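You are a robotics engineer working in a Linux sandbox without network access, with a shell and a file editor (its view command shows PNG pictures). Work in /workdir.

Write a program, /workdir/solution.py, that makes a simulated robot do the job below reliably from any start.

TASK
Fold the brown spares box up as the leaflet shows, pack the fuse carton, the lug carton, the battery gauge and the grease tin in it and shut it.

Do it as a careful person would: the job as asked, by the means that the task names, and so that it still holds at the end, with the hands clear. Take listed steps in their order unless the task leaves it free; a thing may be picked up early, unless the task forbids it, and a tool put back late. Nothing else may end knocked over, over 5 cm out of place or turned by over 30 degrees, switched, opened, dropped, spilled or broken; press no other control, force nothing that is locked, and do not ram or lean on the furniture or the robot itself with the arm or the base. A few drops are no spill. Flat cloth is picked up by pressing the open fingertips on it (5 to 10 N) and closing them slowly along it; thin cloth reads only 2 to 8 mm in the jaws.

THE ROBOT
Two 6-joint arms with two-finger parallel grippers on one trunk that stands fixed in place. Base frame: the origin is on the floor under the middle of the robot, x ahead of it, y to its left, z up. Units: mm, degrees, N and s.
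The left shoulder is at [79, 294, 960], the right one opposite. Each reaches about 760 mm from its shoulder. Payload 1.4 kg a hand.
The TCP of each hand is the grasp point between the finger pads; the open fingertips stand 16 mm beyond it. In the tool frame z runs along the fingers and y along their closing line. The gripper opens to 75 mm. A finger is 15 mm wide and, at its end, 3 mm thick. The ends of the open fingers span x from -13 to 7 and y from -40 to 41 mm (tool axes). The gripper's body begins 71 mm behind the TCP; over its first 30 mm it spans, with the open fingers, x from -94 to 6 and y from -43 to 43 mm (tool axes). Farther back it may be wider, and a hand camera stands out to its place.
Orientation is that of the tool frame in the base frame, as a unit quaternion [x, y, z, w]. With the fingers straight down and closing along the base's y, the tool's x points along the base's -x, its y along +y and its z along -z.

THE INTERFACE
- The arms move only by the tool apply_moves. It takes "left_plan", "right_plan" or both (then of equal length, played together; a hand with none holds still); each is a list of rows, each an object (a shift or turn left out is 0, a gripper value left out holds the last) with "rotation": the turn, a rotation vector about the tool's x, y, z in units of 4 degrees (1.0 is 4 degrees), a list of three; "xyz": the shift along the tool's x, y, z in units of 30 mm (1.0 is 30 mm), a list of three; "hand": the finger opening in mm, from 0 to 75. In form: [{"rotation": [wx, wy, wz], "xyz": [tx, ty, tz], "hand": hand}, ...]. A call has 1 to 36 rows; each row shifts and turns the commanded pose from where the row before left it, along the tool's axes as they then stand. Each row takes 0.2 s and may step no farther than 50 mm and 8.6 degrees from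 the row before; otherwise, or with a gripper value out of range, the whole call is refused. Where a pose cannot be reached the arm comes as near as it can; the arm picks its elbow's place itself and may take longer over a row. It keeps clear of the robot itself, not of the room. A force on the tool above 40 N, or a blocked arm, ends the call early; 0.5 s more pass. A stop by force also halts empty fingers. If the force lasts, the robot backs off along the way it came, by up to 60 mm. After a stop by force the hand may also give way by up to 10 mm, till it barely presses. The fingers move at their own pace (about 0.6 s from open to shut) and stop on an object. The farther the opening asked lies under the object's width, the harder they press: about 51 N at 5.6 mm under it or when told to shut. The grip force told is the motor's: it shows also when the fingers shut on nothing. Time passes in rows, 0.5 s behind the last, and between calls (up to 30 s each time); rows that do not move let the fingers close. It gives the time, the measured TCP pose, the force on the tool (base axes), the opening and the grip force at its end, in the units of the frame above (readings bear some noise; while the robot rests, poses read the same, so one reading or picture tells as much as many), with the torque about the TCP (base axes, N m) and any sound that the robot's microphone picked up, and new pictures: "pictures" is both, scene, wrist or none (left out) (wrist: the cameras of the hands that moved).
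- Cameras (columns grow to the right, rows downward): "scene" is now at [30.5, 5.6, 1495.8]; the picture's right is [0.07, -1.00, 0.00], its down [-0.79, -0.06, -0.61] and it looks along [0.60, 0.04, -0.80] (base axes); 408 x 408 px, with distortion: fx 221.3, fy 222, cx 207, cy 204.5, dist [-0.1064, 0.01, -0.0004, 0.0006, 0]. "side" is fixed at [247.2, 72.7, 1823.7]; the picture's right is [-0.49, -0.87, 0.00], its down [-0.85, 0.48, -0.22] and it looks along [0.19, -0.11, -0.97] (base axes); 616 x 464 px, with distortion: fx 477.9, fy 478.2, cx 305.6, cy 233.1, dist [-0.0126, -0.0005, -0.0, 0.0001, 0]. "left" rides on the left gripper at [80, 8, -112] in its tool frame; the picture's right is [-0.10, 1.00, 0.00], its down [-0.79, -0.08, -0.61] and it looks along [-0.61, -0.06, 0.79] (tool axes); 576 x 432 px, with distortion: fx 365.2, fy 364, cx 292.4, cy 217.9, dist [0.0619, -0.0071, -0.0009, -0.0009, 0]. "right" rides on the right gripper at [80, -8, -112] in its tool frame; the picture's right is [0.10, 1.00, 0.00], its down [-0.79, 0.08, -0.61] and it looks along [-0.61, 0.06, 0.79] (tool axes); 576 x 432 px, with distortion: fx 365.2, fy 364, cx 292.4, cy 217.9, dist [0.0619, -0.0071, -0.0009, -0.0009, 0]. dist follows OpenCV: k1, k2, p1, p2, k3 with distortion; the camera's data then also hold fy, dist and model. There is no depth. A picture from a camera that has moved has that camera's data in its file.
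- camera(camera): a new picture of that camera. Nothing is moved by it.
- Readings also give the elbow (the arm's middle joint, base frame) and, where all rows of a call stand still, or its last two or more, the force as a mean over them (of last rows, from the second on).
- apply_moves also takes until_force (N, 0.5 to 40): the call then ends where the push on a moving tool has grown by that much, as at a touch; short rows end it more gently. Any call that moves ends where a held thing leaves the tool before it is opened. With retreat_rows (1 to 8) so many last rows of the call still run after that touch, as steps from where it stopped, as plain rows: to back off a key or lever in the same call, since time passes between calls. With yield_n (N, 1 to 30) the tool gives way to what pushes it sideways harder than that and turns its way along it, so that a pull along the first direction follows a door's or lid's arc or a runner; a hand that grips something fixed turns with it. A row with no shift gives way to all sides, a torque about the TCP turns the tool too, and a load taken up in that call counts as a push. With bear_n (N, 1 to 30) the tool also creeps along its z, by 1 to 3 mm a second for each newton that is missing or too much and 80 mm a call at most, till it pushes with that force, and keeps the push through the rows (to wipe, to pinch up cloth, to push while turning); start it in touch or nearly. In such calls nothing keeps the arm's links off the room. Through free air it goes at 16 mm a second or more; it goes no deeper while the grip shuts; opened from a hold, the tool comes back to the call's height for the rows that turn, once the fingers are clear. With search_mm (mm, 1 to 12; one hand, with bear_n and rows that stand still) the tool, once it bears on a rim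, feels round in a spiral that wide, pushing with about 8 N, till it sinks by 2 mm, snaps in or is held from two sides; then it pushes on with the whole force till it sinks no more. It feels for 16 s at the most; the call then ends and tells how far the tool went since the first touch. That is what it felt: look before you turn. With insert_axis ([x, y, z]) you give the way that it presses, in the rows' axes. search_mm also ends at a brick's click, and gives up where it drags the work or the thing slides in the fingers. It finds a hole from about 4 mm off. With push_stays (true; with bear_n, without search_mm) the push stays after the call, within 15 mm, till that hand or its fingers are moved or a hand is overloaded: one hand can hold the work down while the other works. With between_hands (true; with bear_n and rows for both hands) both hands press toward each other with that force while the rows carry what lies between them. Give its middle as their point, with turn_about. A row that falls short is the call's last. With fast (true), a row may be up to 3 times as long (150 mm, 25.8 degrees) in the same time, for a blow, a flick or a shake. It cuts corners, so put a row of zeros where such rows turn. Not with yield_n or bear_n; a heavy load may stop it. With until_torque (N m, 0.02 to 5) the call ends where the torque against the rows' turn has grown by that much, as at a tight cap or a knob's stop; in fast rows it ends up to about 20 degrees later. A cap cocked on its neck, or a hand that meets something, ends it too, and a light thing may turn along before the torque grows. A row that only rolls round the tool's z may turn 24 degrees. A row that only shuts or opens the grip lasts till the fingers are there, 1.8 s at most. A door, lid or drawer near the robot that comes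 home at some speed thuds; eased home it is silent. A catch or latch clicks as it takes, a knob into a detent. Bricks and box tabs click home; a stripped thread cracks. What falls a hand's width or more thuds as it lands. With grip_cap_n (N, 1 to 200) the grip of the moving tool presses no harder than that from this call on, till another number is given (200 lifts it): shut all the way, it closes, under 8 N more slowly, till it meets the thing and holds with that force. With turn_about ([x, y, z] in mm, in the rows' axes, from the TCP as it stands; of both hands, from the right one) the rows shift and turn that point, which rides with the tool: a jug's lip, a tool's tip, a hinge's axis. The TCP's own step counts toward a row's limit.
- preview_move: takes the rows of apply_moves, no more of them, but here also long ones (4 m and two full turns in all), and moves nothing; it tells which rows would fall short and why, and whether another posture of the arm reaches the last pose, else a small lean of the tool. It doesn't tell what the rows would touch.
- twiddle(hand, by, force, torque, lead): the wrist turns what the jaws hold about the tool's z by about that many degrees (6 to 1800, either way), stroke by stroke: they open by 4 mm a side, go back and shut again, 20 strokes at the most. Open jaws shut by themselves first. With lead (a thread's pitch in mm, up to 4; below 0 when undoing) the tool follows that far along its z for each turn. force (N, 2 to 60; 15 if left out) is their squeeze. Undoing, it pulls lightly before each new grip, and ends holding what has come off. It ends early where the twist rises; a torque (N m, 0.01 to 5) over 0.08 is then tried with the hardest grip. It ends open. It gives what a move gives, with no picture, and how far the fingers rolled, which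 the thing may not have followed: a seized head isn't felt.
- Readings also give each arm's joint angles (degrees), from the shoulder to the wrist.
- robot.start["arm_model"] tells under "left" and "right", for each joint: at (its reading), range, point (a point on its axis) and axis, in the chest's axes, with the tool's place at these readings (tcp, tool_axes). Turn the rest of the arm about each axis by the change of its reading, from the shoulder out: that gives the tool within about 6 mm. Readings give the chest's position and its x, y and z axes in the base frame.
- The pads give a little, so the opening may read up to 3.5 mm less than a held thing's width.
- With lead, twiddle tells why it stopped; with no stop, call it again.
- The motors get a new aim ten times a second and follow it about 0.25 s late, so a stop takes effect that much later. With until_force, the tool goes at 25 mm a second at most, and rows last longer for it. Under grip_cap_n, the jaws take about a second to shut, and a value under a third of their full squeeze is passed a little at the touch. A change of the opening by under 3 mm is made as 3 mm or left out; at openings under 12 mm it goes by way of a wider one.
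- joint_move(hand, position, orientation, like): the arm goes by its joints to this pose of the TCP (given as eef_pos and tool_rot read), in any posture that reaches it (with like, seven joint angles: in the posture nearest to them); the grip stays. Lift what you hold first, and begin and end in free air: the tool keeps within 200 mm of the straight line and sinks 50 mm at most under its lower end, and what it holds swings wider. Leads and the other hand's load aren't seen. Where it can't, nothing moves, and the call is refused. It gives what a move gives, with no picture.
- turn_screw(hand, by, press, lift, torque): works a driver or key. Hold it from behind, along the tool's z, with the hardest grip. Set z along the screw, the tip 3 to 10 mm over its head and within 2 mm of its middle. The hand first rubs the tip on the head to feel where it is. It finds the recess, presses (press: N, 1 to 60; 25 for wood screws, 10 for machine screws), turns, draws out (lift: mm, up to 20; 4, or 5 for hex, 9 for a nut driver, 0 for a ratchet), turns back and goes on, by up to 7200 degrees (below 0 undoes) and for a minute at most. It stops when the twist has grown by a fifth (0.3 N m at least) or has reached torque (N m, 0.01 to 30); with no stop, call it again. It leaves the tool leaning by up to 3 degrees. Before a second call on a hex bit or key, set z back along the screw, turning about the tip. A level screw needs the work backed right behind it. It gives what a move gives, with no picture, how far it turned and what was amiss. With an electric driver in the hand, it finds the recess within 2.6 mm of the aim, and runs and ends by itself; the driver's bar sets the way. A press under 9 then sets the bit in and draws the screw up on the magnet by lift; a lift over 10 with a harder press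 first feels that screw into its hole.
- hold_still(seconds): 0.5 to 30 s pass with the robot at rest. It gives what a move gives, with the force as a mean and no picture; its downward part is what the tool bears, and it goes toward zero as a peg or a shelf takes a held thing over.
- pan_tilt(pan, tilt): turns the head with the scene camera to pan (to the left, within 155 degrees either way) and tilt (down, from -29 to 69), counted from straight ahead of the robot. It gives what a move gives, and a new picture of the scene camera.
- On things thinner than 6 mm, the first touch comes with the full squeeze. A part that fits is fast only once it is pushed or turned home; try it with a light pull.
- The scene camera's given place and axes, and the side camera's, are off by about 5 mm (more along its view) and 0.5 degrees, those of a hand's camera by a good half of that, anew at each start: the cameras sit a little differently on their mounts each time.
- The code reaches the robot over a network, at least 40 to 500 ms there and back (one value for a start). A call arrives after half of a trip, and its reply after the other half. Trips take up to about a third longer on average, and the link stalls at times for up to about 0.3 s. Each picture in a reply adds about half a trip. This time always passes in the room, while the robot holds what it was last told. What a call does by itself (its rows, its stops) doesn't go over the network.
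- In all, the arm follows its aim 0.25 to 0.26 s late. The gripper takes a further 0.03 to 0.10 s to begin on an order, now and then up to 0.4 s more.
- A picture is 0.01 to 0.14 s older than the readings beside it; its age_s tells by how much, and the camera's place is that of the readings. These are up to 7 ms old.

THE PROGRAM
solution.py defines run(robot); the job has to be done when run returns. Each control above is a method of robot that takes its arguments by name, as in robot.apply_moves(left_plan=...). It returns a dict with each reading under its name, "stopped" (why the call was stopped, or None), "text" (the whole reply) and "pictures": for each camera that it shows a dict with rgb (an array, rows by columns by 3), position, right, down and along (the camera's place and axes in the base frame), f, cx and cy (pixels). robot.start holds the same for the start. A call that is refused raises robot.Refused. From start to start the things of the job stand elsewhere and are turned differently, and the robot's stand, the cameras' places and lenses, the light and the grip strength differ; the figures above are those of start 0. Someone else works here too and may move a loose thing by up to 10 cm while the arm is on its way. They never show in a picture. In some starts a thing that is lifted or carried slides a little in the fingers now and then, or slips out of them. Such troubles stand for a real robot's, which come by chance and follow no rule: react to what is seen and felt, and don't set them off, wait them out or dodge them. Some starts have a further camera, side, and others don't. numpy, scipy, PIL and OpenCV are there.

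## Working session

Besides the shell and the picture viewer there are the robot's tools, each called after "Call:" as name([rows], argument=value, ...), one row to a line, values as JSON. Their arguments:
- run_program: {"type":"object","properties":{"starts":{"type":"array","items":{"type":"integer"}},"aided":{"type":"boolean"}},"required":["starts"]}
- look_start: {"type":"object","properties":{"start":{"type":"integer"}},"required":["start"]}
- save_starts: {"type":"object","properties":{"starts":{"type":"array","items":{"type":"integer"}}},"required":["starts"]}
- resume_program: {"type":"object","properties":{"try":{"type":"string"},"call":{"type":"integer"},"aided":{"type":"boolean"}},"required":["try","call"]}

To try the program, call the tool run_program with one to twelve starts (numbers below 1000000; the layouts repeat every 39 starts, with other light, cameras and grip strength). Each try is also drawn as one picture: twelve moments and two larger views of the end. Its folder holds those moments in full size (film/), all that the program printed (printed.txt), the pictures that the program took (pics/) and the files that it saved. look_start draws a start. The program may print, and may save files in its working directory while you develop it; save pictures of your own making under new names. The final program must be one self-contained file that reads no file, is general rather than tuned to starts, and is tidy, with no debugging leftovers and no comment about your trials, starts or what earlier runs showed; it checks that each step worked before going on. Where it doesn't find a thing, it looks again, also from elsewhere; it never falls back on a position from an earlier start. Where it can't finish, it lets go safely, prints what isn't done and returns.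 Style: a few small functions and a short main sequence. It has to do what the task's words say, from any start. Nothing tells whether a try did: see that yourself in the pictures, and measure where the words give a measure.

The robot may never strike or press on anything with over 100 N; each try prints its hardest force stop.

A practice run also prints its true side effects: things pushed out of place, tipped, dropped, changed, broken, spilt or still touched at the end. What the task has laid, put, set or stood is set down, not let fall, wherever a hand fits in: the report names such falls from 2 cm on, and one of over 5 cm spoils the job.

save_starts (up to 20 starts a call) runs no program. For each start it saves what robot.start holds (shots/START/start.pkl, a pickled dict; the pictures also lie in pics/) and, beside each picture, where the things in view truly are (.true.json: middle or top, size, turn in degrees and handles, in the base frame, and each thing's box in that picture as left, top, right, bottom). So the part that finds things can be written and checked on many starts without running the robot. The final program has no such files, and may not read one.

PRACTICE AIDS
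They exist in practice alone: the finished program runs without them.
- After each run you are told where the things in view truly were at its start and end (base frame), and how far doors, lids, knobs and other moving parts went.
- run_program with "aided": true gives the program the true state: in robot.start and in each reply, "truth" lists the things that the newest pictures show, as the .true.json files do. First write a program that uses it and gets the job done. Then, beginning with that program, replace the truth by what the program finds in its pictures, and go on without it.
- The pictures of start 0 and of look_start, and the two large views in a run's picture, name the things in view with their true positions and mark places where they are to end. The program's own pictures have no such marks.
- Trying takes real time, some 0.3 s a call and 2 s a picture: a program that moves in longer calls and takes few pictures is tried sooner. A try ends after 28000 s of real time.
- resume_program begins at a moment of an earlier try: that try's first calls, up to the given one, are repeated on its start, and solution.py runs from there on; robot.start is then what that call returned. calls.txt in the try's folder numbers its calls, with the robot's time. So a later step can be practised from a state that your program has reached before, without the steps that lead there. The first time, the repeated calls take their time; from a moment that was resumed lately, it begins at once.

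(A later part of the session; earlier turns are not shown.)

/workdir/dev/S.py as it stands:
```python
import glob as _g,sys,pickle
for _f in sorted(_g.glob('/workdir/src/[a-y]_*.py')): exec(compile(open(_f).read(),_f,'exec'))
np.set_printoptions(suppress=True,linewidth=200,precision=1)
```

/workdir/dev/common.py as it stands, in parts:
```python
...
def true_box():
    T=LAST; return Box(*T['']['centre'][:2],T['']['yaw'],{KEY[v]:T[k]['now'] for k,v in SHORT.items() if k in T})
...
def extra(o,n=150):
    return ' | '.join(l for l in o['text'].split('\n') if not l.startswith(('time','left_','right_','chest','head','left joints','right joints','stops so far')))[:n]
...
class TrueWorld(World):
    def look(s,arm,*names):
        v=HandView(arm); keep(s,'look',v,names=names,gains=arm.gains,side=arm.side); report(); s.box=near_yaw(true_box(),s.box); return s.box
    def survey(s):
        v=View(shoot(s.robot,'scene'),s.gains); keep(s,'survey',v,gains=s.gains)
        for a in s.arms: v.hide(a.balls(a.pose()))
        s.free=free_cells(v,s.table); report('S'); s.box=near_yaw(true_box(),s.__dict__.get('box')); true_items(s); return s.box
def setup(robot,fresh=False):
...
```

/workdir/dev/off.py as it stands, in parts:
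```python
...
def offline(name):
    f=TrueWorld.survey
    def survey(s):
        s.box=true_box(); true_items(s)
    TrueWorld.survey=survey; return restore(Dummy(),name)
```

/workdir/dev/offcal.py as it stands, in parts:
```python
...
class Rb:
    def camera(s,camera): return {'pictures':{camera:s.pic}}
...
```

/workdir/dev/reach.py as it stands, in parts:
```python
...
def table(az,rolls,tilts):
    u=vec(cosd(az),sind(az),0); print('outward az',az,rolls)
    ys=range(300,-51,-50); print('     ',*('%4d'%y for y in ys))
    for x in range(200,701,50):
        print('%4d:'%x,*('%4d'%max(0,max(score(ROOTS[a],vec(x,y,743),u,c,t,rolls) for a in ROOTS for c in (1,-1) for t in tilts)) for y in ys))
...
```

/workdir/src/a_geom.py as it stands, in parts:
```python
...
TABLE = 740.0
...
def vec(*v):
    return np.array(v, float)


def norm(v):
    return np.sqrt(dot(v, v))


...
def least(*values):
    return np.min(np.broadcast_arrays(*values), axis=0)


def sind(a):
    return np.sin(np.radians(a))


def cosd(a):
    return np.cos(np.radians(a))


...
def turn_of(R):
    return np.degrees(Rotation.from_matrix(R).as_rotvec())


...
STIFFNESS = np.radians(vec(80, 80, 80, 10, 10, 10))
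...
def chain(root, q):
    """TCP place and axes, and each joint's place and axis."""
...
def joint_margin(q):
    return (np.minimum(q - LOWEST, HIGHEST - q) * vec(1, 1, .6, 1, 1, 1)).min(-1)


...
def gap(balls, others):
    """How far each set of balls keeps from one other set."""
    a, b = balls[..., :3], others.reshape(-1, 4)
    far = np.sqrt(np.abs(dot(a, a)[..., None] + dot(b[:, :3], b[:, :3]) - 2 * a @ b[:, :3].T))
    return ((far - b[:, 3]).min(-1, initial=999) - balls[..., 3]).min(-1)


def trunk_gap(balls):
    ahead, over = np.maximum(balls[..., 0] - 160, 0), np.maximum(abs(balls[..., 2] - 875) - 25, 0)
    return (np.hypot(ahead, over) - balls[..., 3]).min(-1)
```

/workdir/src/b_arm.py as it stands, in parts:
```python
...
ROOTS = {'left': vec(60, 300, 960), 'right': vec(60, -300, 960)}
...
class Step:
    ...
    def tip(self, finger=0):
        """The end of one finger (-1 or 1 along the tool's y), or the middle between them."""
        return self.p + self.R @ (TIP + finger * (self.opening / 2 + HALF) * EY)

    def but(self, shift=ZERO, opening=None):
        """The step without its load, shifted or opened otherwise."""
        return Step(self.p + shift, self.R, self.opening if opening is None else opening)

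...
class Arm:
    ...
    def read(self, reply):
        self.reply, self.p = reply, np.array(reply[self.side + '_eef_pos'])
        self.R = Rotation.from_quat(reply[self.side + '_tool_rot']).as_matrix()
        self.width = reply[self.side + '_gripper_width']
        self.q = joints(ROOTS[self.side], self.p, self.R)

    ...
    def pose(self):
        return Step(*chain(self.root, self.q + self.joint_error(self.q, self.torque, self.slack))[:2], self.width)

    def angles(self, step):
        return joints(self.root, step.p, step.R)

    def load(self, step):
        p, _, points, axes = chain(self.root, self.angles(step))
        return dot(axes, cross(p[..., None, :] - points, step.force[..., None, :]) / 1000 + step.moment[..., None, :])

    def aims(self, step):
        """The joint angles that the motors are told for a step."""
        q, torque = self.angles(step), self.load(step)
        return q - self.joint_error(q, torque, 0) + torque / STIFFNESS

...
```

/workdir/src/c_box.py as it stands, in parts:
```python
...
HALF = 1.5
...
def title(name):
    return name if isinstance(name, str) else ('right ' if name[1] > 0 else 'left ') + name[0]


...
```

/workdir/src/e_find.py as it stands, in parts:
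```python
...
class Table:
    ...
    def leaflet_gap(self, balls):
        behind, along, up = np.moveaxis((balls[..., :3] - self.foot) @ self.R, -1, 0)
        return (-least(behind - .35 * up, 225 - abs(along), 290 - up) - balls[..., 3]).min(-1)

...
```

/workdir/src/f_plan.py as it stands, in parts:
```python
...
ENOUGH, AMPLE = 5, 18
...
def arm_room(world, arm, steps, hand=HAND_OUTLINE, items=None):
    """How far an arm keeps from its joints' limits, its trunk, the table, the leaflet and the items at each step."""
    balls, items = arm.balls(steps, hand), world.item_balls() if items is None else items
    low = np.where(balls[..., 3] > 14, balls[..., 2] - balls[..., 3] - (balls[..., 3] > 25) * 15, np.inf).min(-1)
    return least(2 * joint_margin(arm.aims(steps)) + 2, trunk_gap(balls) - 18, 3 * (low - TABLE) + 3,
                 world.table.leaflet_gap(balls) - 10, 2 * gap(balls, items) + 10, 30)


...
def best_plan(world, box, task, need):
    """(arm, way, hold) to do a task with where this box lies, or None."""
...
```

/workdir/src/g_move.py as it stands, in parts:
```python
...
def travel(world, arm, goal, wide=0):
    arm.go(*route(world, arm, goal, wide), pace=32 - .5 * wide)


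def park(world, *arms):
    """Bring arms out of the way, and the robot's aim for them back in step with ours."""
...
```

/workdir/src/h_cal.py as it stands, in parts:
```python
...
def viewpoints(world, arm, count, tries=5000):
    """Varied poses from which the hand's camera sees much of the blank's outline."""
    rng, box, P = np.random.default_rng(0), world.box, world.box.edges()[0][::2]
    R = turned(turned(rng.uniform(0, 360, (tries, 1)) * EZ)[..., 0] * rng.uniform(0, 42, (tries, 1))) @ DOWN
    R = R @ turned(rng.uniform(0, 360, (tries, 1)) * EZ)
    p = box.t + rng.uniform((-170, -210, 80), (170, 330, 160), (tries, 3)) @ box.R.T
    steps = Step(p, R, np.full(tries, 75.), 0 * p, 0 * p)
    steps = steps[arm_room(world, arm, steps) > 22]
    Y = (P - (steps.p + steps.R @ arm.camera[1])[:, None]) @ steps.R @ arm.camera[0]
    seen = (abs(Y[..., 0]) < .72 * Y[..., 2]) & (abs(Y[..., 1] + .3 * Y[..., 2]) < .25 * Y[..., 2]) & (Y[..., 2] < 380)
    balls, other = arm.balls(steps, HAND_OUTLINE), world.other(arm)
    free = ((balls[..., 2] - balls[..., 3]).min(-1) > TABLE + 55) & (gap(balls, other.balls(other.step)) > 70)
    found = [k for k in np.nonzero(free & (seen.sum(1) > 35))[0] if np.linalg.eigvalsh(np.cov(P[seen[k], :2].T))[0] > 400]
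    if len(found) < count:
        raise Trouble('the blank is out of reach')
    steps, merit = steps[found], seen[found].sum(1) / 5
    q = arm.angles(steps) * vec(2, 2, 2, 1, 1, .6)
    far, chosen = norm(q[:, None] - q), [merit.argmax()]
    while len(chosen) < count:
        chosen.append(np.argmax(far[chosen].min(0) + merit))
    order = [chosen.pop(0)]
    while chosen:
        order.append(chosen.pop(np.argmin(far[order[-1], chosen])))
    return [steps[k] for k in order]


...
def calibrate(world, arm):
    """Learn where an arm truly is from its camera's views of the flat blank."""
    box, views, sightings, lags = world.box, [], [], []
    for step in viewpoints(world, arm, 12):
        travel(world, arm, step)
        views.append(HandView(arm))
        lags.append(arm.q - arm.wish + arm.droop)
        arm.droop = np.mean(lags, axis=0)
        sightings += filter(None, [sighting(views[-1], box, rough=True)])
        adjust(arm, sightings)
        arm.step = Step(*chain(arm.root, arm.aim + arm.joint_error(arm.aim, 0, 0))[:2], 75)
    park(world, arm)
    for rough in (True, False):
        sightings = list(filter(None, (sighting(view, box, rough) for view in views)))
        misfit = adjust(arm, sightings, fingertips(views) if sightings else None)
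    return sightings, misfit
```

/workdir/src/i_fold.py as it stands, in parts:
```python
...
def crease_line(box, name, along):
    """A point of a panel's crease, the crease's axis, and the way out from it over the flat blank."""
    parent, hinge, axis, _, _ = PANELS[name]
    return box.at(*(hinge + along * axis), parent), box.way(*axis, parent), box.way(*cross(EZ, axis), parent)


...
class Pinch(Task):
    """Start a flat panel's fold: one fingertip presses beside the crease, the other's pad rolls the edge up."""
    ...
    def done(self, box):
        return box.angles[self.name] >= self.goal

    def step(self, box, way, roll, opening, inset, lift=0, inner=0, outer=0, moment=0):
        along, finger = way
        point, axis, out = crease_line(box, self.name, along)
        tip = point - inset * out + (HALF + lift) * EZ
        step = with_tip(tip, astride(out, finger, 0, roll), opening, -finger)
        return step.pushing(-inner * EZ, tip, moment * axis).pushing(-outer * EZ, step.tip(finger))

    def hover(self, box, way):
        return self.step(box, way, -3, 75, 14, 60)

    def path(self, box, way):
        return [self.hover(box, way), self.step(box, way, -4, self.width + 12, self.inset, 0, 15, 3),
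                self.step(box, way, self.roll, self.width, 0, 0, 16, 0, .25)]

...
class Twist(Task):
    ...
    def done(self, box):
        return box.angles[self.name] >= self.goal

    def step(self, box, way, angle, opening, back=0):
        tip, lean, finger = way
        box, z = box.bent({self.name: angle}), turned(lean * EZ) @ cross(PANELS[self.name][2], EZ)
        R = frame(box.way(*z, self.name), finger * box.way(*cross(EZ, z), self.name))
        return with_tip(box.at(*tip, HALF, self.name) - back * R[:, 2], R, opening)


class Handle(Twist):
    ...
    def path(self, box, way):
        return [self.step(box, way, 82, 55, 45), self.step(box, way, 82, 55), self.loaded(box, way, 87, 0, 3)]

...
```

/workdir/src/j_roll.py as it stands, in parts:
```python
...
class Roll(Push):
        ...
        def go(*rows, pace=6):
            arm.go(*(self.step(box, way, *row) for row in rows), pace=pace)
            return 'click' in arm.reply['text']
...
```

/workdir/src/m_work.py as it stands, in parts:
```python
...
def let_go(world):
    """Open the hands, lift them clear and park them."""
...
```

```bash
cd /workdir; cat dev/common.py dev/t14.py dev/off.py dev/build.py; ls runs/064_start8 | head -20; ls runs/064_start8 | wc -l; du -sh runs; df -h . | tail -1
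```

```text
import pickle,os,time
np.set_printoptions(suppress=True,linewidth=200,precision=1)
SHORT={'inner wall':'iw','wall top':'wt','front wall':'fw','right front ear':'rfe','left front ear':'lfe','right back ear':'rbe','left back ear':'lbe','right side':'rs','left side':'ls','back wall':'bw','lid':'lid','lid flap':'flap','right lid wing':'rw','left lid wing':'lw'}
KEY={'iw':'inner','wt':'top','fw':'front','rfe':('front ear',1),'lfe':('front ear',-1),'rbe':('back ear',1),'lbe':('back ear',-1),'rs':('side',1),'ls':('side',-1),'bw':'back','lid':'lid','flap':'flap','rw':('wing',1),'lw':('wing',-1)}
ITEM_NAMES=('fuse carton','lug carton','battery gauge','grease tin')
def things(o):
    t=o.get('truth'); t=t if isinstance(t,list) else t['things']
    return {x['name'].replace('brown spares box','').strip():x for x in t}
LAST={}; SEEN={}
class Spot:
    def __init__(s,x,y,yaw): s.x,s.y,s.yaw=x,y,yaw
def true_box():
    T=LAST; return Box(*T['']['centre'][:2],T['']['yaw'],{KEY[v]:T[k]['now'] for k,v in SHORT.items() if k in T})
def true_items(w):
    b=true_box(); w.packed={n for n in ITEM_NAMES if n in LAST and (abs((vec(*LAST[n]['centre'])-b.t)@b.R)[:2]<(85,62)).all()}
    w.items={n:Item(n,*LAST[n]['centre'][:2],LAST[n]['yaw']) for n in ITEM_NAMES if n in LAST and n not in w.packed}
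PLACE=[ZERO]
def report(tag='',full=False):
    T=LAST; now={v:round(T[k]['now']) for k,v in SHORT.items() if k in T}; p=vec(*T['']['centre'][:2],T['']['yaw'])
    ch=[f"{v}={a}" for v,a in now.items() if abs(a-SEEN.get(v,0))>1.5 or full and a]; SEEN.update({v:a for v,a in now.items() if abs(a-SEEN.get(v,0))>1.5})
    if norm((p-PLACE[0])*(1,1,2))>3 or full: ch.insert(0,'%d,%d,%d'%tuple(p)); PLACE[0]=p
    print(' %s[%s%s]'%(tag,' '.join(ch),' tilt%s'%T['']['tilt'] if T['']['tilt'] else ''),end='')
def show(world,tag='',cam=None,full=False):
    world.robot.camera(camera=cam or ('side' if world.side else 'scene')); report(tag,full); return true_box()
def keep(world,kind,view,**more):
    pic=world.robot.pic; b=true_box(); old=world.__dict__.get('box') or b
    pickle.dump(dict(kind=kind,pic={**pic,'rgb':cv2.imencode('.png',pic['rgb'])[1]},R=view.R,t=view.t,hidden=np.packbits(np.isnan(view.brown)),prior=(old.place,old.angles),true=(b.place,b.angles),fresh=set(world.robot.fresh),
        items={n:(LAST[n]['centre'],LAST[n]['yaw']) for n in ITEM_NAMES if n in LAST},balls=[a.balls(a.pose()) for a in world.arms],doing=getattr(world,'doing',''),table=world.table.__dict__,**more),open('look_%04d.pkl'%world.robot.n,'wb'))
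def extra(o,n=150):
    return ' | '.join(l for l in o['text'].split('\n') if not l.startswith(('time','left_','right_','chest','head','left joints','right joints','stops so far')))[:n]
def say(arm,box,tag=''):
    s=arm.pose(); print(tag,arm.side[0],'tip',(s.tip()-box.t)@box.R,'err',(s.tip()-arm.step.tip())@box.R,turn_of(s.R@arm.step.R.T)@box.R,'w %.1f'%arm.width,'g%.0f'%arm.reply[arm.side+'_gripper_force'],extra(arm.reply),end='')
def describe(world,move):
    f,a=move.func,move.args
    if f is perform:
        _,task,arm,way,h=a; return 'DO %s %s %s %s'%(task,arm.side[0],np.hstack(way).round().astype(int),'' if h is None else ((h.tip()-world.box.t)@world.box.R).round())
    if f is slide: return 'SLIDE %s %s %s'%(a[2].side[0],a[1].name[1],a[-1][-1].round())
    if f is tow: return 'TOW %s %s %s'%(a[1].side[0],a[2].tip().round(),a[3].round())
    return 'ASIDE %s %s'%(a[3].name,a[3].place)
def note(world,move):
    world.doing=describe(world,move); print('\n%d t%.0f'%(world.robot.n,max(a.reply['time'] for a in world.arms)),world.doing,end='')
    if getattr(world,'auto',None): save(world)
def near_yaw(b,old): return b.moved(b.x,b.y,old.yaw+wrap(b.yaw-old.yaw)) if old else b
class TrueWorld(World):
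    def look(s,arm,*names):
        v=HandView(arm); keep(s,'look',v,names=names,gains=arm.gains,side=arm.side); report(); s.box=near_yaw(true_box(),s.box); return s.box
    def survey(s):
        v=View(shoot(s.robot,'scene'),s.gains); keep(s,'survey',v,gains=s.gains)
        for a in s.arms: v.hide(a.balls(a.pose()))
        s.free=free_cells(v,s.table); report('S'); s.box=near_yaw(true_box(),s.__dict__.get('box')); true_items(s); return s.box
def setup(robot,fresh=False):
    w=TrueWorld(robot); w.side='side' in robot.start['pictures']; w.auto=True; go_home(w)
    pic=shoot(robot,'scene'); w.gains=white_balance(pic); w.table=Table(View(pic,w.gains)); w.survey(); print('table',w.table.edge,w.table.foot,'%.2f'%w.table.score)
    f='/workdir/dev/cal/%s.pkl'%os.getcwd().split('start')[-1]
    for a in w.arms: a.gains=white_balance(shoot(robot,a.side))
    if fresh or not os.path.exists(f):
        for a in w.arms:
            sightings,m=calibrate(w,a); E=[]
            for v,R,t,W in sightings:
                Q,p=v.modelled(); Qm,tm=v.mounted(); tip=(TIP-tm)@Qm
                E.append(np.r_[p+Q@tip-(t+R@tip),turn_of(Q@R.T)])
            print(a.side,len(sightings),'%.2f'%m,'off',a.offset,'mount',a.mount,a.root-ROOTS[a.side],'res',np.median(np.abs(E),0)*1.5)
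        pickle.dump([(a.offset,a.flex,a.mount,a.droop,a.root) for a in w.arms],open(f,'wb'))
    for a,k in zip(w.arms,pickle.load(open(f,'rb'))): a.offset,a.flex,a.mount,a.droop,a.root=k; a.step=a.pose(); a.go(a.home)
    return w
class Counted:
    def __init__(s,r): s.r=r; s.n=0; s.bad=0; s.start=r.start; s.Refused=r.Refused
    def __getattr__(s,k):
        f=getattr(s.r,k)
        def g(**kw):
            s.n+=1; o=f(**kw)
            if k=='camera':
                s.pic=o['pictures'][kw['camera']]
                if o.get('truth'): s.fresh=things(o); LAST.update(s.fresh)
            if o.get('stopped') or (k!='preview_move' and 'out of reach' in o.get('text','')) or 'leant' in o.get('text',''):
                left='left the tool' in (o.get('stopped') or ''); print(' ~' if left else ' !!%d %s'%(s.n,extra(o,100)),end=''); s.bad+=not left; assert s.bad<8
            for sound in ('click','thud','crack'):
                if sound in o.get('text',''): print(' *'+sound,end='')
            return o
        return g
def save(world,name=None):
    r=world.robot; d=[{k:(v.parts if isinstance(v,Step) else v) for k,v in a.__dict__.items() if k not in('robot','path','pair')} for a in world.arms]
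    for x in d: x['reply']={k:v for k,v in x['reply'].items() if k!='pictures'}
    T=world.table; os.makedirs('/workdir/dev/ck',exist_ok=True)
    pickle.dump((d,dict(LAST),r.n,T.__dict__,world.gains,world.side),open('/workdir/dev/ck/%s_%d.pkl'%(os.path.basename(os.getcwd()).replace('_start','s'),r.n),'wb'))
    if name: print('CHECKPOINT',name,os.path.basename(os.getcwd()),r.n)
def restore(robot,name):
    d,last,n,T,gains,side=pickle.load(open('/workdir/dev/ck/%s.pkl'%name,'rb')); LAST.update(last); robot.n=n
    w=TrueWorld.__new__(TrueWorld); w.robot=robot; w.arms=[]; w.heading=[]; w.rng=np.random.default_rng(n); w.gains=gains; w.side=side; w.auto=True; w.table=Table.__new__(Table); w.table.__dict__.update(T)
    for x in d:
        a=Arm.__new__(Arm); a.__dict__.update(x); a.robot=robot; a.step=Step(*x['step']); a.home=Step(*x['home']); w.arms.append(a); a.pair=w.arms
    w.survey(); return w
def run(robot):
    try: trial(Counted(robot))
    except Exception:
        import traceback; traceback.print_exc(file=__import__('sys').stdout)
    print('\n'*2500)
def trial(robot):
    w=setup(robot,True); tasks=all_tasks(w); count={}
    def limited(world,move,f=note):
        f(world,move); k=' '.join(world.doing.split()[:5]) if move.func is perform else 'other'; k=k.split(' [')[0]; count[k]=count.get(k,0)+1
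        assert count[k]<(22 if k=='other' else 4)
    globals()['note']=limited
    work(w,tasks); print(); show(w,'end',full=True)
exec(open('/workdir/dev/S.py').read()); exec(open('/workdir/dev/common.py').read())
class Dummy:
    n=0
def offline(name):
    f=TrueWorld.survey
    def survey(s):
        s.box=true_box(); true_items(s)
    TrueWorld.survey=survey; return restore(Dummy(),name)
import glob,sys
parts=[open(f).read().strip('\n') for f in sorted(glob.glob('/workdir/src/[a-y]_*.py'))]
parts+=[open(f).read().strip('\n') for f in (['/workdir/dev/common.py',sys.argv[1]] if len(sys.argv)>1 else ['/workdir/src/z_main.py'])]
open('/workdir/solution.py','w').write('\n\n\n'.join(parts)+'\n')
calls.txt
film
film.png
look_0003.pkl
look_0060.pkl
look_0062.pkl
look_0072.pkl
look_0079.pkl
look_0081.pkl
look_0090.pkl
look_0099.pkl
look_0108.pkl
look_0117.pkl
look_0126.pkl
look_0128.pkl
look_0130.pkl
look_0139.pkl
look_0148.pkl
look_0150.pkl
look_0152.pkl
133
1.4G	runs
/dev/vda        252G  3.0G   79G   4% /
```

```bash
cd /workdir; sed -n 132,146p runs/064_start12/calls.txt | cut -c1-600; echo; sed -n 60,68p runs/064_start8/calls.txt | cut -c1-600; echo; sed -n 22,30p runs/064_start2/calls.txt | cut -c1-600; grep -v '^$' runs/064_start2/printed.txt | head -3 | cut -c1-600
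```

```text
132 335.7 s camera
133 341.8 s apply_moves
134 341.8 s camera
135 348.4 s apply_moves
136 348.5 s camera
137 350.3 s apply_moves
138 353.1 s apply_moves
139 354.3 s apply_moves
140 356.1 s apply_moves
141 359.1 s apply_moves
142 360.3 s apply_moves
143 362.4 s apply_moves
144 367.4 s apply_moves
145 368.2 s joint_move
146 368.3 s camera

60 163.3 s camera
61 168.6 s apply_moves
62 168.8 s camera
63 170.9 s apply_moves
64 173.5 s apply_moves
65 174.8 s apply_moves
66 176.6 s apply_moves
67 179.2 s apply_moves
68 180.5 s apply_moves

22 54.9 s camera
23 59.3 s apply_moves
24 59.7 s camera
25 63.8 s apply_moves
26 64.2 s camera
27 69.0 s apply_moves
 S[439,100,-156]table 266.0 [684.8 -10.  740. ] 0.85
 !!27 left hand out of reach, approached as far as the arm can: row 16 (row 16: the arm would meet the robTraceback (most recent call last):
  File "solution.py", line 1967, in run
```

View /workdir/runs/064_start3/film.png

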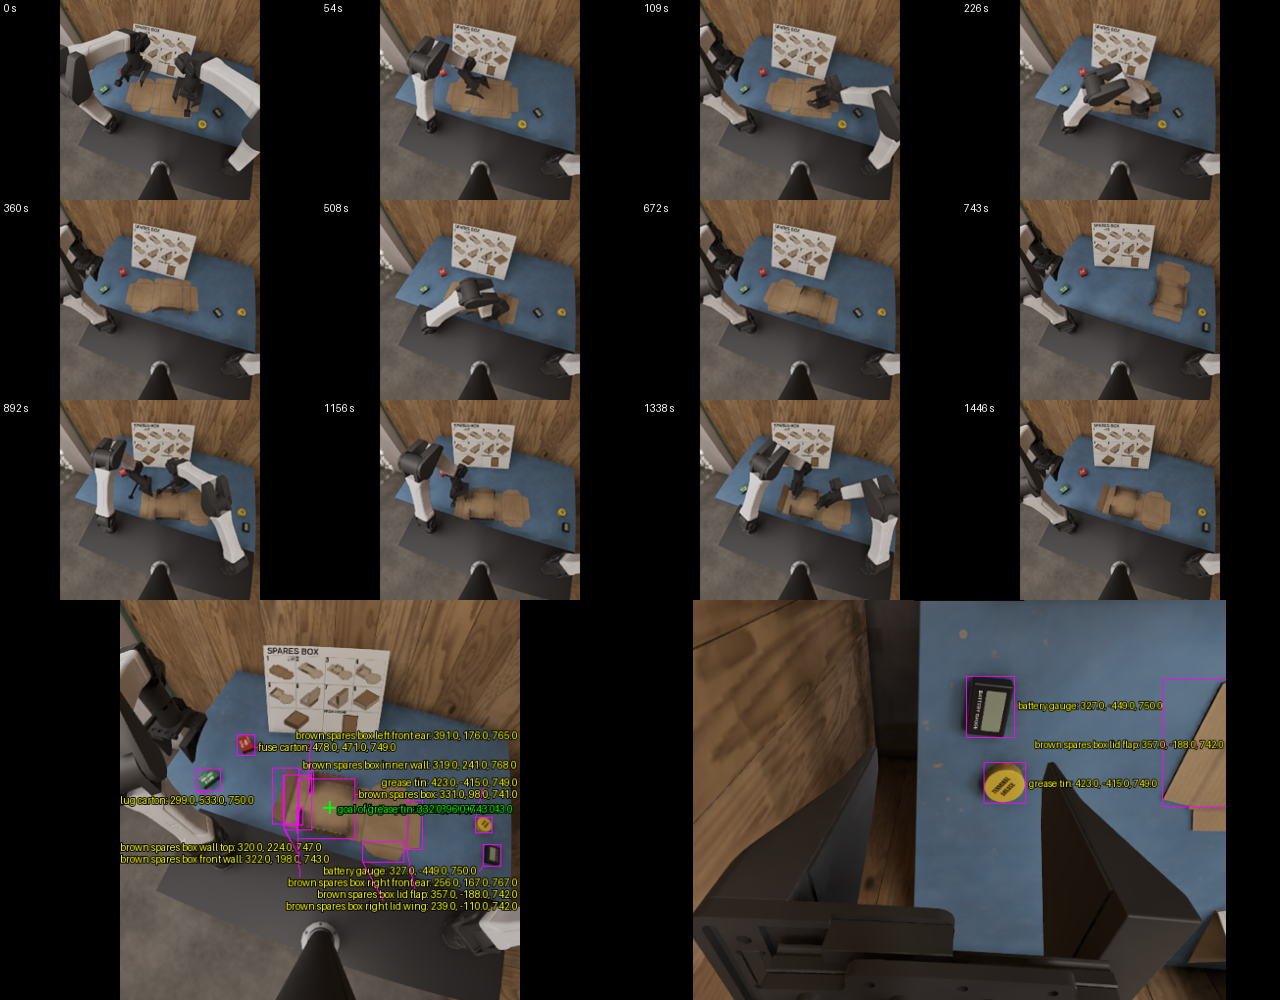

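```bash
cd /workdir; ls dev/cal; cat > dev/o7.py <<'EOF'
exec(open('/workdir/dev/off.py').read())
cases=[('064s12_134',('side',-1),48,0,(-24,-1),'BLOCK'),('064s12_69',('side',1),48,0,(24,1),'ok'),('064s17_77',('side',-1),48,0,(-24,-1),'BLOCK'),('064s4_397',('wing',-1),39,1,(0,1),'BLOCK'),
('064s8_60',('side',-1),48,0,(24,-1),'42N'),('064s17_148',('side',1),48,1,(24,-1),'40N'),('064s3_65',('side',-1),48,0,(0,-1),'ok'),('064s3_144',('side',1),48,0,(-24,1),'ok'),('064s4_102',('side',-1),48,0,(-24,1),'ok-'),('064s4_178',('side',1),48,0,(24,-1),'ok'),
('064s8_79',('side',1),48,0,(0,1),'poor'),('064s8_150',('side',-1),48,0,(0,1),'ok'),('064s8_497',('wing',1),39,0,(0,1),'poor'),('064s8_577','flap',39,0,(0,1),'poor'),('064s8_664',('wing',-1),39,0,(0,1),'ok')]
for ck,name,wd,i,way,res in cases:
    w=offline(ck); a=w.arms[i]; t=Pinch(name,wd,40); P=t.path(w.box,way); out=''
    for s in P[1:]:
        p,R=chain(ROOTS[a.side],a.aims(s))[:2]; p0,R0=chain(ROOTS[a.side],a.aims(s.but()))[:2]
        out+=' | q%s off %.0fmm %.1fdeg'%(a.angles(s).round().astype(int),norm(p-p0),norm(turn_of(R@R0.T)))
    print(res.ljust(5),a.side[0],out)
EOF
cd dev; OMP_NUM_THREADS=1 python3 o7.py
```

```text
0.pkl
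1.pkl
12.pkl
17.pkl
3.pkl
4.pkl
8.pkl
BLOCK l  | q[ -24   66   54   64   -1 -110] off 79mm 9.4deg | q[ -32   39  124  -24   19 -111] off 138mm 25.1deg
ok    l  | q[ -33   22  136   18    1 -105] off 68mm 13.0deg | q[-28  63  73  89  -7 -97] off 64mm 9.7deg
BLOCK l  | q[  -4   65   56   63   -1 -106] off 76mm 8.8deg | q[ -10   38  127  -28   16 -106] off 136mm 24.6deg
BLOCK r  | q[ 12  51  83  50   1 103] off 63mm 7.9deg | q[ 18  33 141 -38 -13 104] off 125mm 23.7deg
42N   l  | q[-36  24 134  18   0  91] off 64mm 12.2deg | q[-36  65  69  91   1  91] off 67mm 10.4deg
40N   r  | q[ 22  67  52  62   4 -20] off 61mm 3.0deg | q[ 39  61  72  44 -45  -4] off 72mm 9.7deg
ok    l  | q[-55  39 107  32   4  24] off 41mm 6.5deg | q[-38  68  60  85 -32  51] off 66mm 10.6deg
ok    l  | q[-31  67  52  65  -2  60] off 61mm 3.4deg | q[-43  42 118 -16  28  58] off 94mm 16.5deg
ok-   l  | q[-30  72  42  70  -2  58] off 65mm 3.5deg | q[-42  43 113 -12  29  56] off 95mm 16.2deg
ok    l  | q[-17  22 137  18  -1 102] off 66mm 12.7deg | q[-21  62  75  88   5  96] off 64mm 9.8deg
poor  l  | q[-39  69  49  67   0  86] off 72mm 6.6deg | q[-40  39 126 -30   4  86] off 129mm 22.7deg
ok    l  | q[-20  20 141  16  -1 -74] off 52mm 10.3deg | q[-26  59  82  84   7 -83] off 66mm 11.8deg
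poor  l  | q[-14  56  73  54  -1  79] off 59mm 5.5deg | q[-19  36 136 -36  11  79] off 112mm 20.7deg
poor  l  | q[  5  33 118  29  -4   3] off 27mm 3.1deg | q[-19  46 105  49  41 -28] off 49mm 10.7deg
ok    l  | q[ -6  24 133  19  -2 -67] off 51mm 9.8deg | q[-14  64  72  88  11 -79] off 70mm 12.0deg
```

```bash
cd /workdir; python3 - <<'EOF'
s=open('dev/o7.py').read()
s=s.replace("out+=' | q%s off %.0fmm %.1fdeg'%(a.angles(s).round().astype(int),norm(p-p0),norm(turn_of(R@R0.T)))","out+=' | %s off %.0fmm'%((a.load(s)/STIFFNESS).round().astype(int),norm(p-p0))")
open('dev/o7.py','w').write(s)
EOF
cd dev; OMP_NUM_THREADS=1 python3 o7.py; cat o1.py; cat S.py
```

```text
BLOCK l  | [ 0  6  3 -2  6  0] off 79mm | [ 0  5  3 14  0  3] off 138mm
ok    l  | [0 4 3 5 4 0] off 68mm | [  0   4   1 -13   4  -3] off 64mm
BLOCK l  | [ 0  6  3 -3  6  0] off 76mm | [ 0  5  3 14  1  3] off 136mm
BLOCK r  | [ 0  5  2 -3 -5  0] off 63mm | [ 0  4  3 15 -1 -3] off 125mm
42N   l  | [ 0  4  2  4 -5  0] off 64mm | [  0   4   1 -13  -3   3] off 67mm
40N   r  | [ 0  6  2 -6 -2  0] off 61mm | [ 0  5  2 -4  9  3] off 72mm
ok    l  | [ 0  4  2 -3 -5  0] off 41mm | [  0   4   1 -13   3   3] off 66mm
ok    l  | [ 0  6  2 -6 -2  0] off 61mm | [ 0  5  3  8 -7 -3] off 94mm
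ok-   l  | [ 0  6  2 -6 -2  0] off 65mm | [ 0  5  3  7 -7 -3] off 95mm
ok    l  | [ 0  4  2  5 -4  0] off 66mm | [  0   3   1 -13  -4   3] off 64mm
poor  l  | [ 0  6  3 -4 -5  0] off 72mm | [ 0  5  3 13 -4 -3] off 129mm
ok    l  | [0 3 2 2 6 0] off 52mm | [  0   3   1 -14   2  -3] off 66mm
poor  l  | [ 0  5  2 -5 -4  0] off 59mm | [ 0  4  3 12 -5 -3] off 112mm
poor  l  | [ 0  3  2 -5  3  0] off 27mm | [  0   3   1 -10  -6  -3] off 49mm
ok    l  | [0 4 2 2 6 0] off 51mm | [  0   3   1 -15   1  -3] off 70mm
# offline dry run of the planner on the saved layouts
exec(open('S.py').read()); import u,time
exec(open('common.py').read())
class Rb:
    def __init__(s,st): s.start=st
def make(s):
    st=u.start(s); w=World(Rb(st)); pic=st['pictures']['scene']; v=View(pic,white_balance(pic))
    for a in w.arms:
        B=a.balls(a.pose()); B[-6:,3]=55; v.hide(B); a.step=a.home
    w.table=Table(v); tr=u.truth(s); tb=tr['brown spares box']; w.box=Box(*tb['centre'][:2],tb['yaw'])
    w.items={n:Item(n,*tr[n]['centre'][:2],tr[n]['yaw']) for n in ITEM_NAMES if n in tr}; return w
def effect(t,way):
    if isinstance(t,Pinch): return {t.name:t.goal+5}
    if isinstance(t,Wall):
        return {t.name:89,**({(e,t.name[1]):-30 for e in('front ear','back ear')} if t.name[0]=='side' else {})}
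    if isinstance(t,Ear): return {t.name:84}
    if isinstance(t,Roll): return dict(front=90,top=81,inner=98)
    if isinstance(t,Lift): return dict(back=19,flap=46)
    if isinstance(t,Shut): return dict(back=88,lid=92,flap=87)
    if isinstance(t,Raise): return dict(back=40,lid=7)
    t.world.packed.add(t.name); del t.world.items[t.name]; return {}
def free(w):
    g=GRID.reshape(-1,3); ok=(w.box.gap(with_radii(g,60)[:,None])>0)&(gap(with_radii(g,50)[:,None],w.item_balls())>0)&(abs(g[:,1])<560)&(g[:,0]>w.table.edge+62)&w.table.before_leaflet(g+60*EX)
    w.free=ok.reshape(GRID.shape[:2])
def dry(s):
    w=make(s); log=[]; t0=time.time(); rng=np.random.default_rng(s); nd=0; tasks=all_tasks(w)
    try:
        for it in range(N):
            P=[t for t in tasks if not t.done(w.box)]
            if not P: break
            free(w); m=next(filter(None,moves(w,P)),None)
            if not m: raise Trouble(str(P[0]))
            f,a=m.func,m.args
            if f is perform:
                t,way=a[1],a[3]; log.append({Raise:'U',Pack:'K'}.get(type(t),type(t).__name__[0]) if not(isinstance(t,Ear) and way[2]*t.s*t.f<0) else 'e'); w.box=w.box.bent(effect(t,way))
            elif f is set_aside: w.items[a[3].name]=a[3]; log.append('(%s %d,%d)'%(a[3].name[:3],a[3].x,a[3].y))
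            elif f is tow and a[2].tip()[2]>TABLE+10:
                it=min(w.items.values(),key=lambda i:norm(i.place[:2]-a[2].tip()[:2])); w.items[it.name]=Item(it.name,*(it.place+a[3])); log.append('(TOW %s %d,%d)'%(it.name[:3],it.x,it.y))
            else:
                nd+=1; p=a[-1][-1] if f is slide else vec(*w.box.place)+a[3]; log.append(('T' if f is tow else '.')+('[%d,%d,%d]'%tuple(p) if V else ''))
                w.box=w.box.moved(*(p+rng.normal(size=3)*(4,4,1.5)))
        else: log.append('LOOP')
    except Trouble as e: log.append(' FAIL '+str(e)[:30])
    globals()['W']=w
    print(s,'e%d'%w.table.edge,'%.0fs'%(time.time()-t0),'nd%d'%nd,''.join(log),flush=True)
N=50; V=len(sys.argv)<5
if __name__=='__main__':
    for s in map(int,sys.argv[1:]): dry(s)
import glob as _g,sys,pickle
for _f in sorted(_g.glob('/workdir/src/[a-y]_*.py')): exec(compile(open(_f).read(),_f,'exec'))
np.set_printoptions(suppress=True,linewidth=200,precision=1)
```

```bash
cd /workdir; python3 - <<'EOF'
s=open('src/f_plan.py').read()
s=s.replace('''    return least(2 * joint_margin(arm.aims(steps)) + 2, trunk_gap(balls) - 18, 3 * (low - TABLE) + 3,
                 world.table.leaflet_gap(balls) - 10, 2 * gap(balls, items) + 10, 30)''','''    q = arm.angles(steps)
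    give = norm(chain(arm.root, q + arm.load(steps) / STIFFNESS)[0] - steps.p)
    return least(2 * joint_margin(arm.aims(steps)) + 2, 2 * joint_margin(q) + 4, (118 - give) / 2.5, trunk_gap(balls) - 18,
                 3 * (low - TABLE) + 3, world.table.leaflet_gap(balls) - 10, 2 * gap(balls, items) + 10, 30)''')
open('src/f_plan.py','w').write(s)
s=open('src/h_cal.py').read()
s=s.replace('''        travel(world, arm, step)
        views''','''        try:
            travel(world, arm, step)
        except Trouble:
            continue
        views''')
open('src/h_cal.py','w').write(s)
s=open('dev/common.py').read()
s=s.replace("extra(o,100)),end=''); s.bad+=not left; assert s.bad<8","extra(o,150).replace('approached as far as the arm can','').replace('the force on the tool passed its limit at','').replace('(the readings are from after the stop)','').split('; the comm')[0]),end=''); s.bad+=not left; assert s.bad<15")
open('dev/common.py','w').write(s)
EOF
cat > dev/t25.py <<'EOF'
VAR={'A':(0,13,16,45),'B':(1,13,16,38),'C':(1,9,13,38)}
class P2(Pinch):
    def pinch(self, arm, box, way, cap, F, L):
        point, axis, out = crease_line(box, self.name, way[0])
        span = self.width * cosd(box.angles[self.name]) - HALF
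        opening, d = span + self.inset + 5, self.inset
        level = -np.degrees(np.arcsin(3 / opening))
        def at(*args): return self.step(box, way, *args)
        def inset(): return np.clip((point - arm.pose().tip(-way[1])) @ out, -5, 35)
        def log(tag,truth=False):
            s=arm.pose(); b=box
            if truth: arm.robot.camera(camera='scene'); b=true_box()
            p,ax,o=crease_line(b,self.name,way[0]); f=vec(*arm.reply[arm.side+'_force'])
            L[tag]=dict(inner=((s.tip(-way[1])-p)@o,s.tip(-way[1])[2]-TABLE),outer=((s.tip(way[1])-p)@o,s.tip(way[1])[2]-TABLE),w=arm.width,f=(f@o,f[2]),phi=b.angles[self.name],phi2=b.angles['inner'],g=arm.reply[arm.side+'_gripper_force'],shift=(b.t-box.t)@o)
        arm.go(at(level, opening, d, 30), at(level, opening, d, 8), pace=15)
        d += self.inset - inset()
        arm.go(at(level, opening, d, 5), at(level, opening, d), at(level, opening, d, 0, F/2, F/2-1), pace=4)
        log('touch')
        level += turn_of(arm.pose().R @ arm.step.R.T) @ axis
        d, lift = inset(), (arm.pose().tip(-way[1]) - arm.step.tip(-way[1]))[2]
        arm.go(at(level, opening, d, lift, F-1, 3), pace=4)
        arm.grip = cap
        arm.go(*[at(level, span + d, d, lift, F-1, 3)] * 3, pace=3)
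        log('grip',True)
        d = inset(); w=arm.width
        e=d*(1-cosd(self.roll))+self.width-np.sqrt(self.width**2-(d*sind(self.roll))**2) if d>12 else 0
        arm.go(at(level + 2, w, d, lift, F, 0, .12), at(self.roll, w-e, d, lift, F, 0, .25), pace=30)
        log('peak',True)
        d = inset()
        arm.go(at(self.roll / 2, arm.width, d, lift, 8), pace=25)
        arm.grip = 0
        arm.go(at(self.roll / 2, min(75,opening + 4), d, lift, 2), at(10, min(75,opening + 4), d, 20), pace=8)
        arm.go(self.hover(box, way), pace=20)
def trial(robot):
    st=int(os.getcwd().split('start')[-1]); w=setup(robot); w.auto=False; LOG=[]; k=st
    for name,width,shift in (('top',53.3,24),(('side',1),48,24),('flap',39.2,15),(('wing',1),39.2,15),(('wing',-1),39.2,15),(('side',-1),48,24)):
        k+=1; v='ABC'[k%3]; big,cap,F,roll=VAR[v]
        t=P2(name,width,30,(),roll,min(22,69-width) if big else 11 if name=='top' else 8,shift); w.survey(); plan=best_plan(w,w.box,t,ENOUGH)
        if not plan: k-=1; continue
        arm,way,_=plan; s=t.path(w.box,way)[-1]; give=norm(chain(arm.root,arm.angles(s)+arm.load(s)/STIFFNESS)[0]-s.p)
        print('\n',v,title(name),arm.side[0],way,'give%.0f'%give,end='')
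        try:
            travel(w,arm,t.hover(w.box,way))
            for i in range(4):
                b=w.look(arm,name)
                if i: LOG[-1]['after']=b.angles[name]
                if t.done(b) or i==3: break
                L=dict(v=v,name=name,way=way,give=give,before=b.angles[name],q=arm.angles(s),i=i); LOG.append(L); t.pinch(arm,b,way,cap,F,L)
            park(w,arm)
        except Trouble as e:
            print(' again',end=''); let_go(w)
        pickle.dump(LOG,open('log.pkl','wb'))
EOF
python3 dev/build.py dev/t25.py
```

```text
(no output)
```

Call:
run_program(starts=[0,1,3,4,8,12,17,2,5,6,9,16], aided=true)

```text
start 0: the program ran to its end; ended at 126 s after 85 calls; force stops 0; side effects: none; picture: runs/065_start0/film.png
truly, at the start (base frame, mm): brown spares box middle [416.0, 65.0, 741.0], turned -169.0 degrees; fuse carton middle [366.0, 419.0, 749.0], turned 59.0 degrees; brown spares box inside top [416.0, 64.0, 743.0], turned -169.0 degrees; lug carton middle [524.0, 359.0, 750.0], turned -31.0 degrees; battery gauge middle [457.0, -380.0, 750.0], turned 108.0 degrees; grease tin middle [522.0, -293.0, 749.0], turned 139.0 degrees; brown spares box inner wall middle [385.0, 217.0, 741.0], turned to 0.0 degrees (shut 90.0, open 0.0); brown spares box wall top middle [390.0, 191.0, 741.0], turned to -0.0 degrees (shut 90.0, open 0.0); brown spares box front wall middle [396.0, 164.0, 741.0], turned to -0.0 degrees (shut 90.0, open 0.0); brown spares box right front ear middle [277.0, 142.0, 741.0], turned to -0.0 degrees (shut 90.0, open 0.0); brown spares box right side middle [297.0, 42.0, 741.0], turned to 0.0 degrees (shut 90.0, open 0.0); brown spares box left front ear middle [514.0, 189.0, 741.0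], turned to -0.0 degrees (shut 90.0, open 0.0); brown spares box left side middle [534.0, 89.0, 741.0], turned to 0.0 degrees (shut 90.0, open 0.0); brown spares box back wall middle [435.0, -33.0, 741.0], turned to -0.0 degrees (shut 90.0, open 0.0); brown spares box right back ear middle [317.0, -57.0, 741.0], turned to 0.0 degrees (shut 90.0, open 0.0); brown spares box left back ear middle [553.0, -9.0, 741.0], turned to 0.0 degrees (shut 90.0, open 0.0)
truly, at the end (base frame, mm): brown spares box middle [418.0, 47.0, 742.0], turned -169.0 degrees; fuse carton middle [366.0, 419.0, 749.0], turned 59.0 degrees; brown spares box inside top [418.0, 46.0, 743.0], turned -169.0 degrees; lug carton middle [524.0, 359.0, 750.0], turned -31.0 degrees; battery gauge middle [457.0, -380.0, 750.0], turned 108.0 degrees; grease tin middle [522.0, -293.0, 749.0], turned 139.0 degrees; brown spares box inner wall middle [389.0, 198.0, 752.0], turned to -0.1 degrees (shut 90.0, open 0.0); brown spares box right lid wing middle [348.0, -169.0, 742.0], turned to 0.1 degrees (shut 90.0, open 0.0); brown spares box lid flap middle [473.0, -235.0, 742.0], turned to 0.2 degrees (shut 90.0, open 0.0); brown spares box wall top middle [393.0, 173.0, 743.0], turned to 20.1 degrees (shut 90.0, open 0.0); brown spares box right front ear middle [280.0, 125.0, 742.0], turned to 0.3 degrees (shut 90.0, open 0.0); brown spares box front wall middle [399.0, 146.0, 742.0], turned to -0.0 degrees (shut 90.0, open 0.0)
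truly, parts that move: brown spares box inner wall turns from 90 (shut) to 0 (open) degrees: 0 at the start, -1.4 to 11.9 on the way, -0.1 at the end; brown spares box wall top turns from 90 (shut) to 0 (open) degrees: -0 at the start, -0 to 44.1 on the way, 20.1 at the end; brown spares box front wall turns from 90 (shut) to 0 (open) degrees: -0 at the start, -1.2 to -0 on the way, -0 at the end; brown spares box right front ear turns from 90 (shut) to 0 (open) degrees: -0 at the start, -0 to 0.3 on the way, 0.3 at the end; brown spares box right side turns from 90 (shut) to 0 (open) degrees: 0 at the start, 0 to 0 on the way, 0 at the end; brown spares box left front ear turns from 90 (shut) to 0 (open) degrees: -0 at the start, -0 to 0.3 on the way, 0.3 at the end; brown spares box left side turns from 90 (shut) to 0 (open) degrees: 0 at the start, 0 to 0 on the way, 0 at the end; brown spares box back wall turns from 90 (shut) to 0 (open) degrees: -0 at the start, -0.1 to 0.1 on the way, 0 at the end

start 1: the program ran to its end; ended at 250 s after 157 calls; force stops 0; side effects: none; picture: runs/065_start1/film.png
truly, at the start (base frame, mm): brown spares box middle [319.0, 90.0, 741.0], turned 176.0 degrees; fuse carton middle [310.0, 347.0, 749.0], turned -131.0 degrees; brown spares box inside top [319.0, 88.0, 743.0], turned 176.0 degrees; lug carton middle [359.0, 444.0, 750.0], turned -39.0 degrees; battery gauge middle [385.0, -407.0, 750.0], turned -174.0 degrees; grease tin middle [508.0, -290.0, 749.0], turned -113.0 degrees; brown spares box lid middle [305.0, -106.0, 741.0], turned to 0.0 degrees (shut 90.0, open 0.0); brown spares box lid flap middle [298.0, -196.0, 741.0], turned to 0.0 degrees (shut 90.0, open 0.0); brown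 spares box left lid wing middle [414.0, -117.0, 741.0], turned to 0.0 degrees (shut 90.0, open 0.0); brown spares box back wall middle [311.0, -10.0, 741.0], turned to -0.0 degrees (shut 90.0, open 0.0); brown spares box right lid wing middle [194.0, -101.0, 741.0], turned to 0.0 degrees (shut 90.0, open 0.0); brown spares box front wall middle [326.0, 191.0, 741.0], turned to -0.0 degrees (shut 90.0, open 0.0); brown spares box wall top middle [328.0, 218.0, 741.0], turned to -0.0 degrees (shut 90.0, open 0.0); brown spares box right front ear middle [206.0, 201.0, 741.0], turned to -0.0 degrees (shut 90.0, open 0.0); brown spares box inner wall middle [330.0, 245.0, 741.0], turned to 0.0 degrees (shut 90.0, open 0.0); brown spares box left back ear middle [432.0, -18.0, 741.0], turned to 0.0 degrees (shut 90.0, open 0.0)
truly, at the end (base frame, mm): brown spares box middle [318.0, 99.0, 742.0], turned 176.0 degrees; fuse carton middle [310.0, 347.0, 749.0], turned -131.0 degrees; brown spares box inside top [318.0, 97.0, 743.0], turned 176.0 degrees; lug carton middle [359.0, 444.0, 750.0], turned -39.0 degrees; battery gauge middle [385.0, -407.0, 750.0], turned -174.0 degrees; grease tin middle [508.0, -290.0, 749.0], turned -113.0 degrees; brown spares box inner wall middle [329.0, 253.0, 742.0], turned to -0.7 degrees (shut 90.0, open 0.0); brown spares box wall top middle [327.0, 227.0, 742.0], turned to 1.1 degrees (shut 90.0, open 0.0); brown spares box right front ear middle [205.0, 210.0, 742.0], turned to 0.1 degrees (shut 90.0, open 0.0); brown spares box lid flap middle [297.0, -184.0, 754.0], turned to 38.6 degrees (shut 90.0, open 0.0); brown spares box front wall middle [325.0, 199.0, 742.0], turned to -0.0 degrees (shut 90.0, open 0.0); brown spares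 box left front ear middle [446.0, 192.0, 742.0], turned to 0.2 degrees (shut 90.0, open 0.0); brown spares box right side middle [197.0, 108.0, 742.0], turned to 0.2 degrees (shut 90.0, open 0.0)
truly, parts that move: brown spares box lid turns from 90 (shut) to 0 (open) degrees: 0 at the start, -0.1 to 0.1 on the way, -0 at the end; brown spares box lid flap turns from 90 (shut) to 0 (open) degrees: 0 at the start, 0 to 78.4 on the way, 38.6 at the end; brown spares box left lid wing turns from 90 (shut) to 0 (open) degrees: 0 at the start, 0 to 26.1 on the way, 22.7 at the end; brown spares box back wall turns from 90 (shut) to 0 (open) degrees: -0 at the start, -0.1 to 0.1 on the way, 0 at the end; brown spares box right lid wing turns from 90 (shut) to 0 (open) degrees: 0 at the start, 0 to 0.3 on the way, 0.3 at the end; brown spares box front wall turns from 90 (shut) to 0 (open) degrees: -0 at the start, -0.1 to 0.1 on the way, -0 at the end; brown spares box wall top turns from 90 (shut) to 0 (open) degrees: -0 at the start, -0 to 1.2 on the way, 1.1 at the end; brown spares box right front ear turns from 90 (shut) to 0 (open) degrees: -0 at the start, -0 to 0.1 on the way, 0.1 at the end

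start 3: the program ran to its end; ended at 317 s after 193 calls; force stops 0; side effects: none; picture: runs/065_start3/film.png
truly, at the start (base frame, mm): brown spares box middle [395.0, 60.0, 741.0], turned 11.0 degrees; fuse carton middle [478.0, 471.0, 749.0], turned -136.0 degrees; brown spares box inside top [394.0, 62.0, 743.0], turned 11.0 degrees; lug carton middle [299.0, 533.0, 750.0], turned -26.0 degrees; battery gauge middle [371.0, -257.0, 750.0], turned 48.0 degrees; grease tin middle [263.0, -168.0, 749.0], turned -119.0 degrees; brown spares box left front ear middle [297.0, -64.0, 741.0], turned to -0.0 degrees (shut 90.0, open 0.0); brown spares box left side middle [276.0, 37.0, 741.0], turned to 0.0 degrees (shut 90.0, open 0.0); brown spares box lid middle [356.0, 253.0, 741.0], turned to 0.0 degrees (shut 90.0, open 0.0); brown spares box left lid wing middle [247.0, 234.0, 741.0], turned to 0.0 degrees (shut 90.0, open 0.0); brown spares box lid flap middle [338.0, 342.0, 741.0], turned to 0.0 degrees (shut 90.0, open 0.0); brown spares box back wall middle [375.0, 159.0, 741.0], turned to -0.0 degrees (shut 90.0, open 0.0); brown spares box left back ear middle [257.0, 135.0, 741.0], turned to 0.0 degrees (shut 90.0, open 0.0); brown spares box front wall middle [415.0, -38.0, 741.0], turned to -0.0 degrees (shut 90.0, open 0.0); brown spares box wall top middle [420.0, -65.0, 741.0], turned to -0.0 degrees (shut 90.0, open 0.0); brown spares box right lid wing middle [464.0, 278.0, 741.0], turned to 0.0 degrees (shut 90.0, open 0.0)
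truly, at the end (base frame, mm): brown spares box middle [367.0, 47.0, 741.0], turned 13.0 degrees; fuse carton middle [478.0, 471.0, 749.0], turned -136.0 degrees; brown spares box inside top [367.0, 49.0, 743.0], turned 13.0 degrees; lug carton middle [299.0, 533.0, 750.0], turned -26.0 degrees; battery gauge middle [371.0, -257.0, 750.0], turned 48.0 degrees; grease tin middle [263.0, -168.0, 749.0], turned -119.0 degrees; brown spares box lid flap middle [302.0, 322.0, 754.0], turned to 41.3 degrees (shut 90.0, open 0.0); brown spares box lid middle [322.0, 238.0, 741.0], turned to 0.0 degrees (shut 90.0, open 0.0); brown spares box left lid wing middle [214.0, 216.0, 742.0], turned to 0.3 degrees (shut 90.0, open 0.0); brown spares box right lid wing middle [425.0, 265.0, 753.0], turned to 37.3 degrees (shut 90.0, open 0.0); brown spares box back wall middle [344.0, 145.0, 741.0], turned to 0.0 degrees (shut 90.0, open 0.0); brown spares box left back ear middle [227.0, 117.0, 742.0], turned to 0.3 degrees (shut 90.0, open 0.0); brown spares box right back ear middle [461.0, 172.0, 744.0], turned to 0.2 degrees (shut 90.0, open 0.0)
truly, parts that move: brown spares box left front ear turns from 90 (shut) to 0 (open) degrees: -0 at the start, -0 to 0.3 on the way, 0.1 at the end; brown spares box left side turns from 90 (shut) to 0 (open) degrees: 0 at the start, 0 to 0.2 on the way, 0.1 at the end; brown spares box lid turns from 90 (shut) to 0 (open) degrees: 0 at the start, -0.1 to 0.2 on the way, 0 at the end; brown spares box left lid wing turns from 90 (shut) to 0 (open) degrees: 0 at the start, 0 to 0.3 on the way, 0.3 at the end; brown spares box lid flap turns from 90 (shut) to 0 (open) degrees: 0 at the start, 0 to 83.1 on the way, 41.3 at the end; brown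 spares box back wall turns from 90 (shut) to 0 (open) degrees: -0 at the start, -0.3 to 0.1 on the way, 0 at the end; brown spares box left back ear turns from 90 (shut) to 0 (open) degrees: 0 at the start, 0 to 0.3 on the way, 0.3 at the end; brown spares box front wall turns from 90 (shut) to 0 (open) degrees: -0 at the start, -0.3 to 0.2 on the way, 0.1 at the end

start 4: the program ran to its end; ended at 69 s after 49 calls; force stops 0; side effects: none; picture: runs/065_start4/film.png
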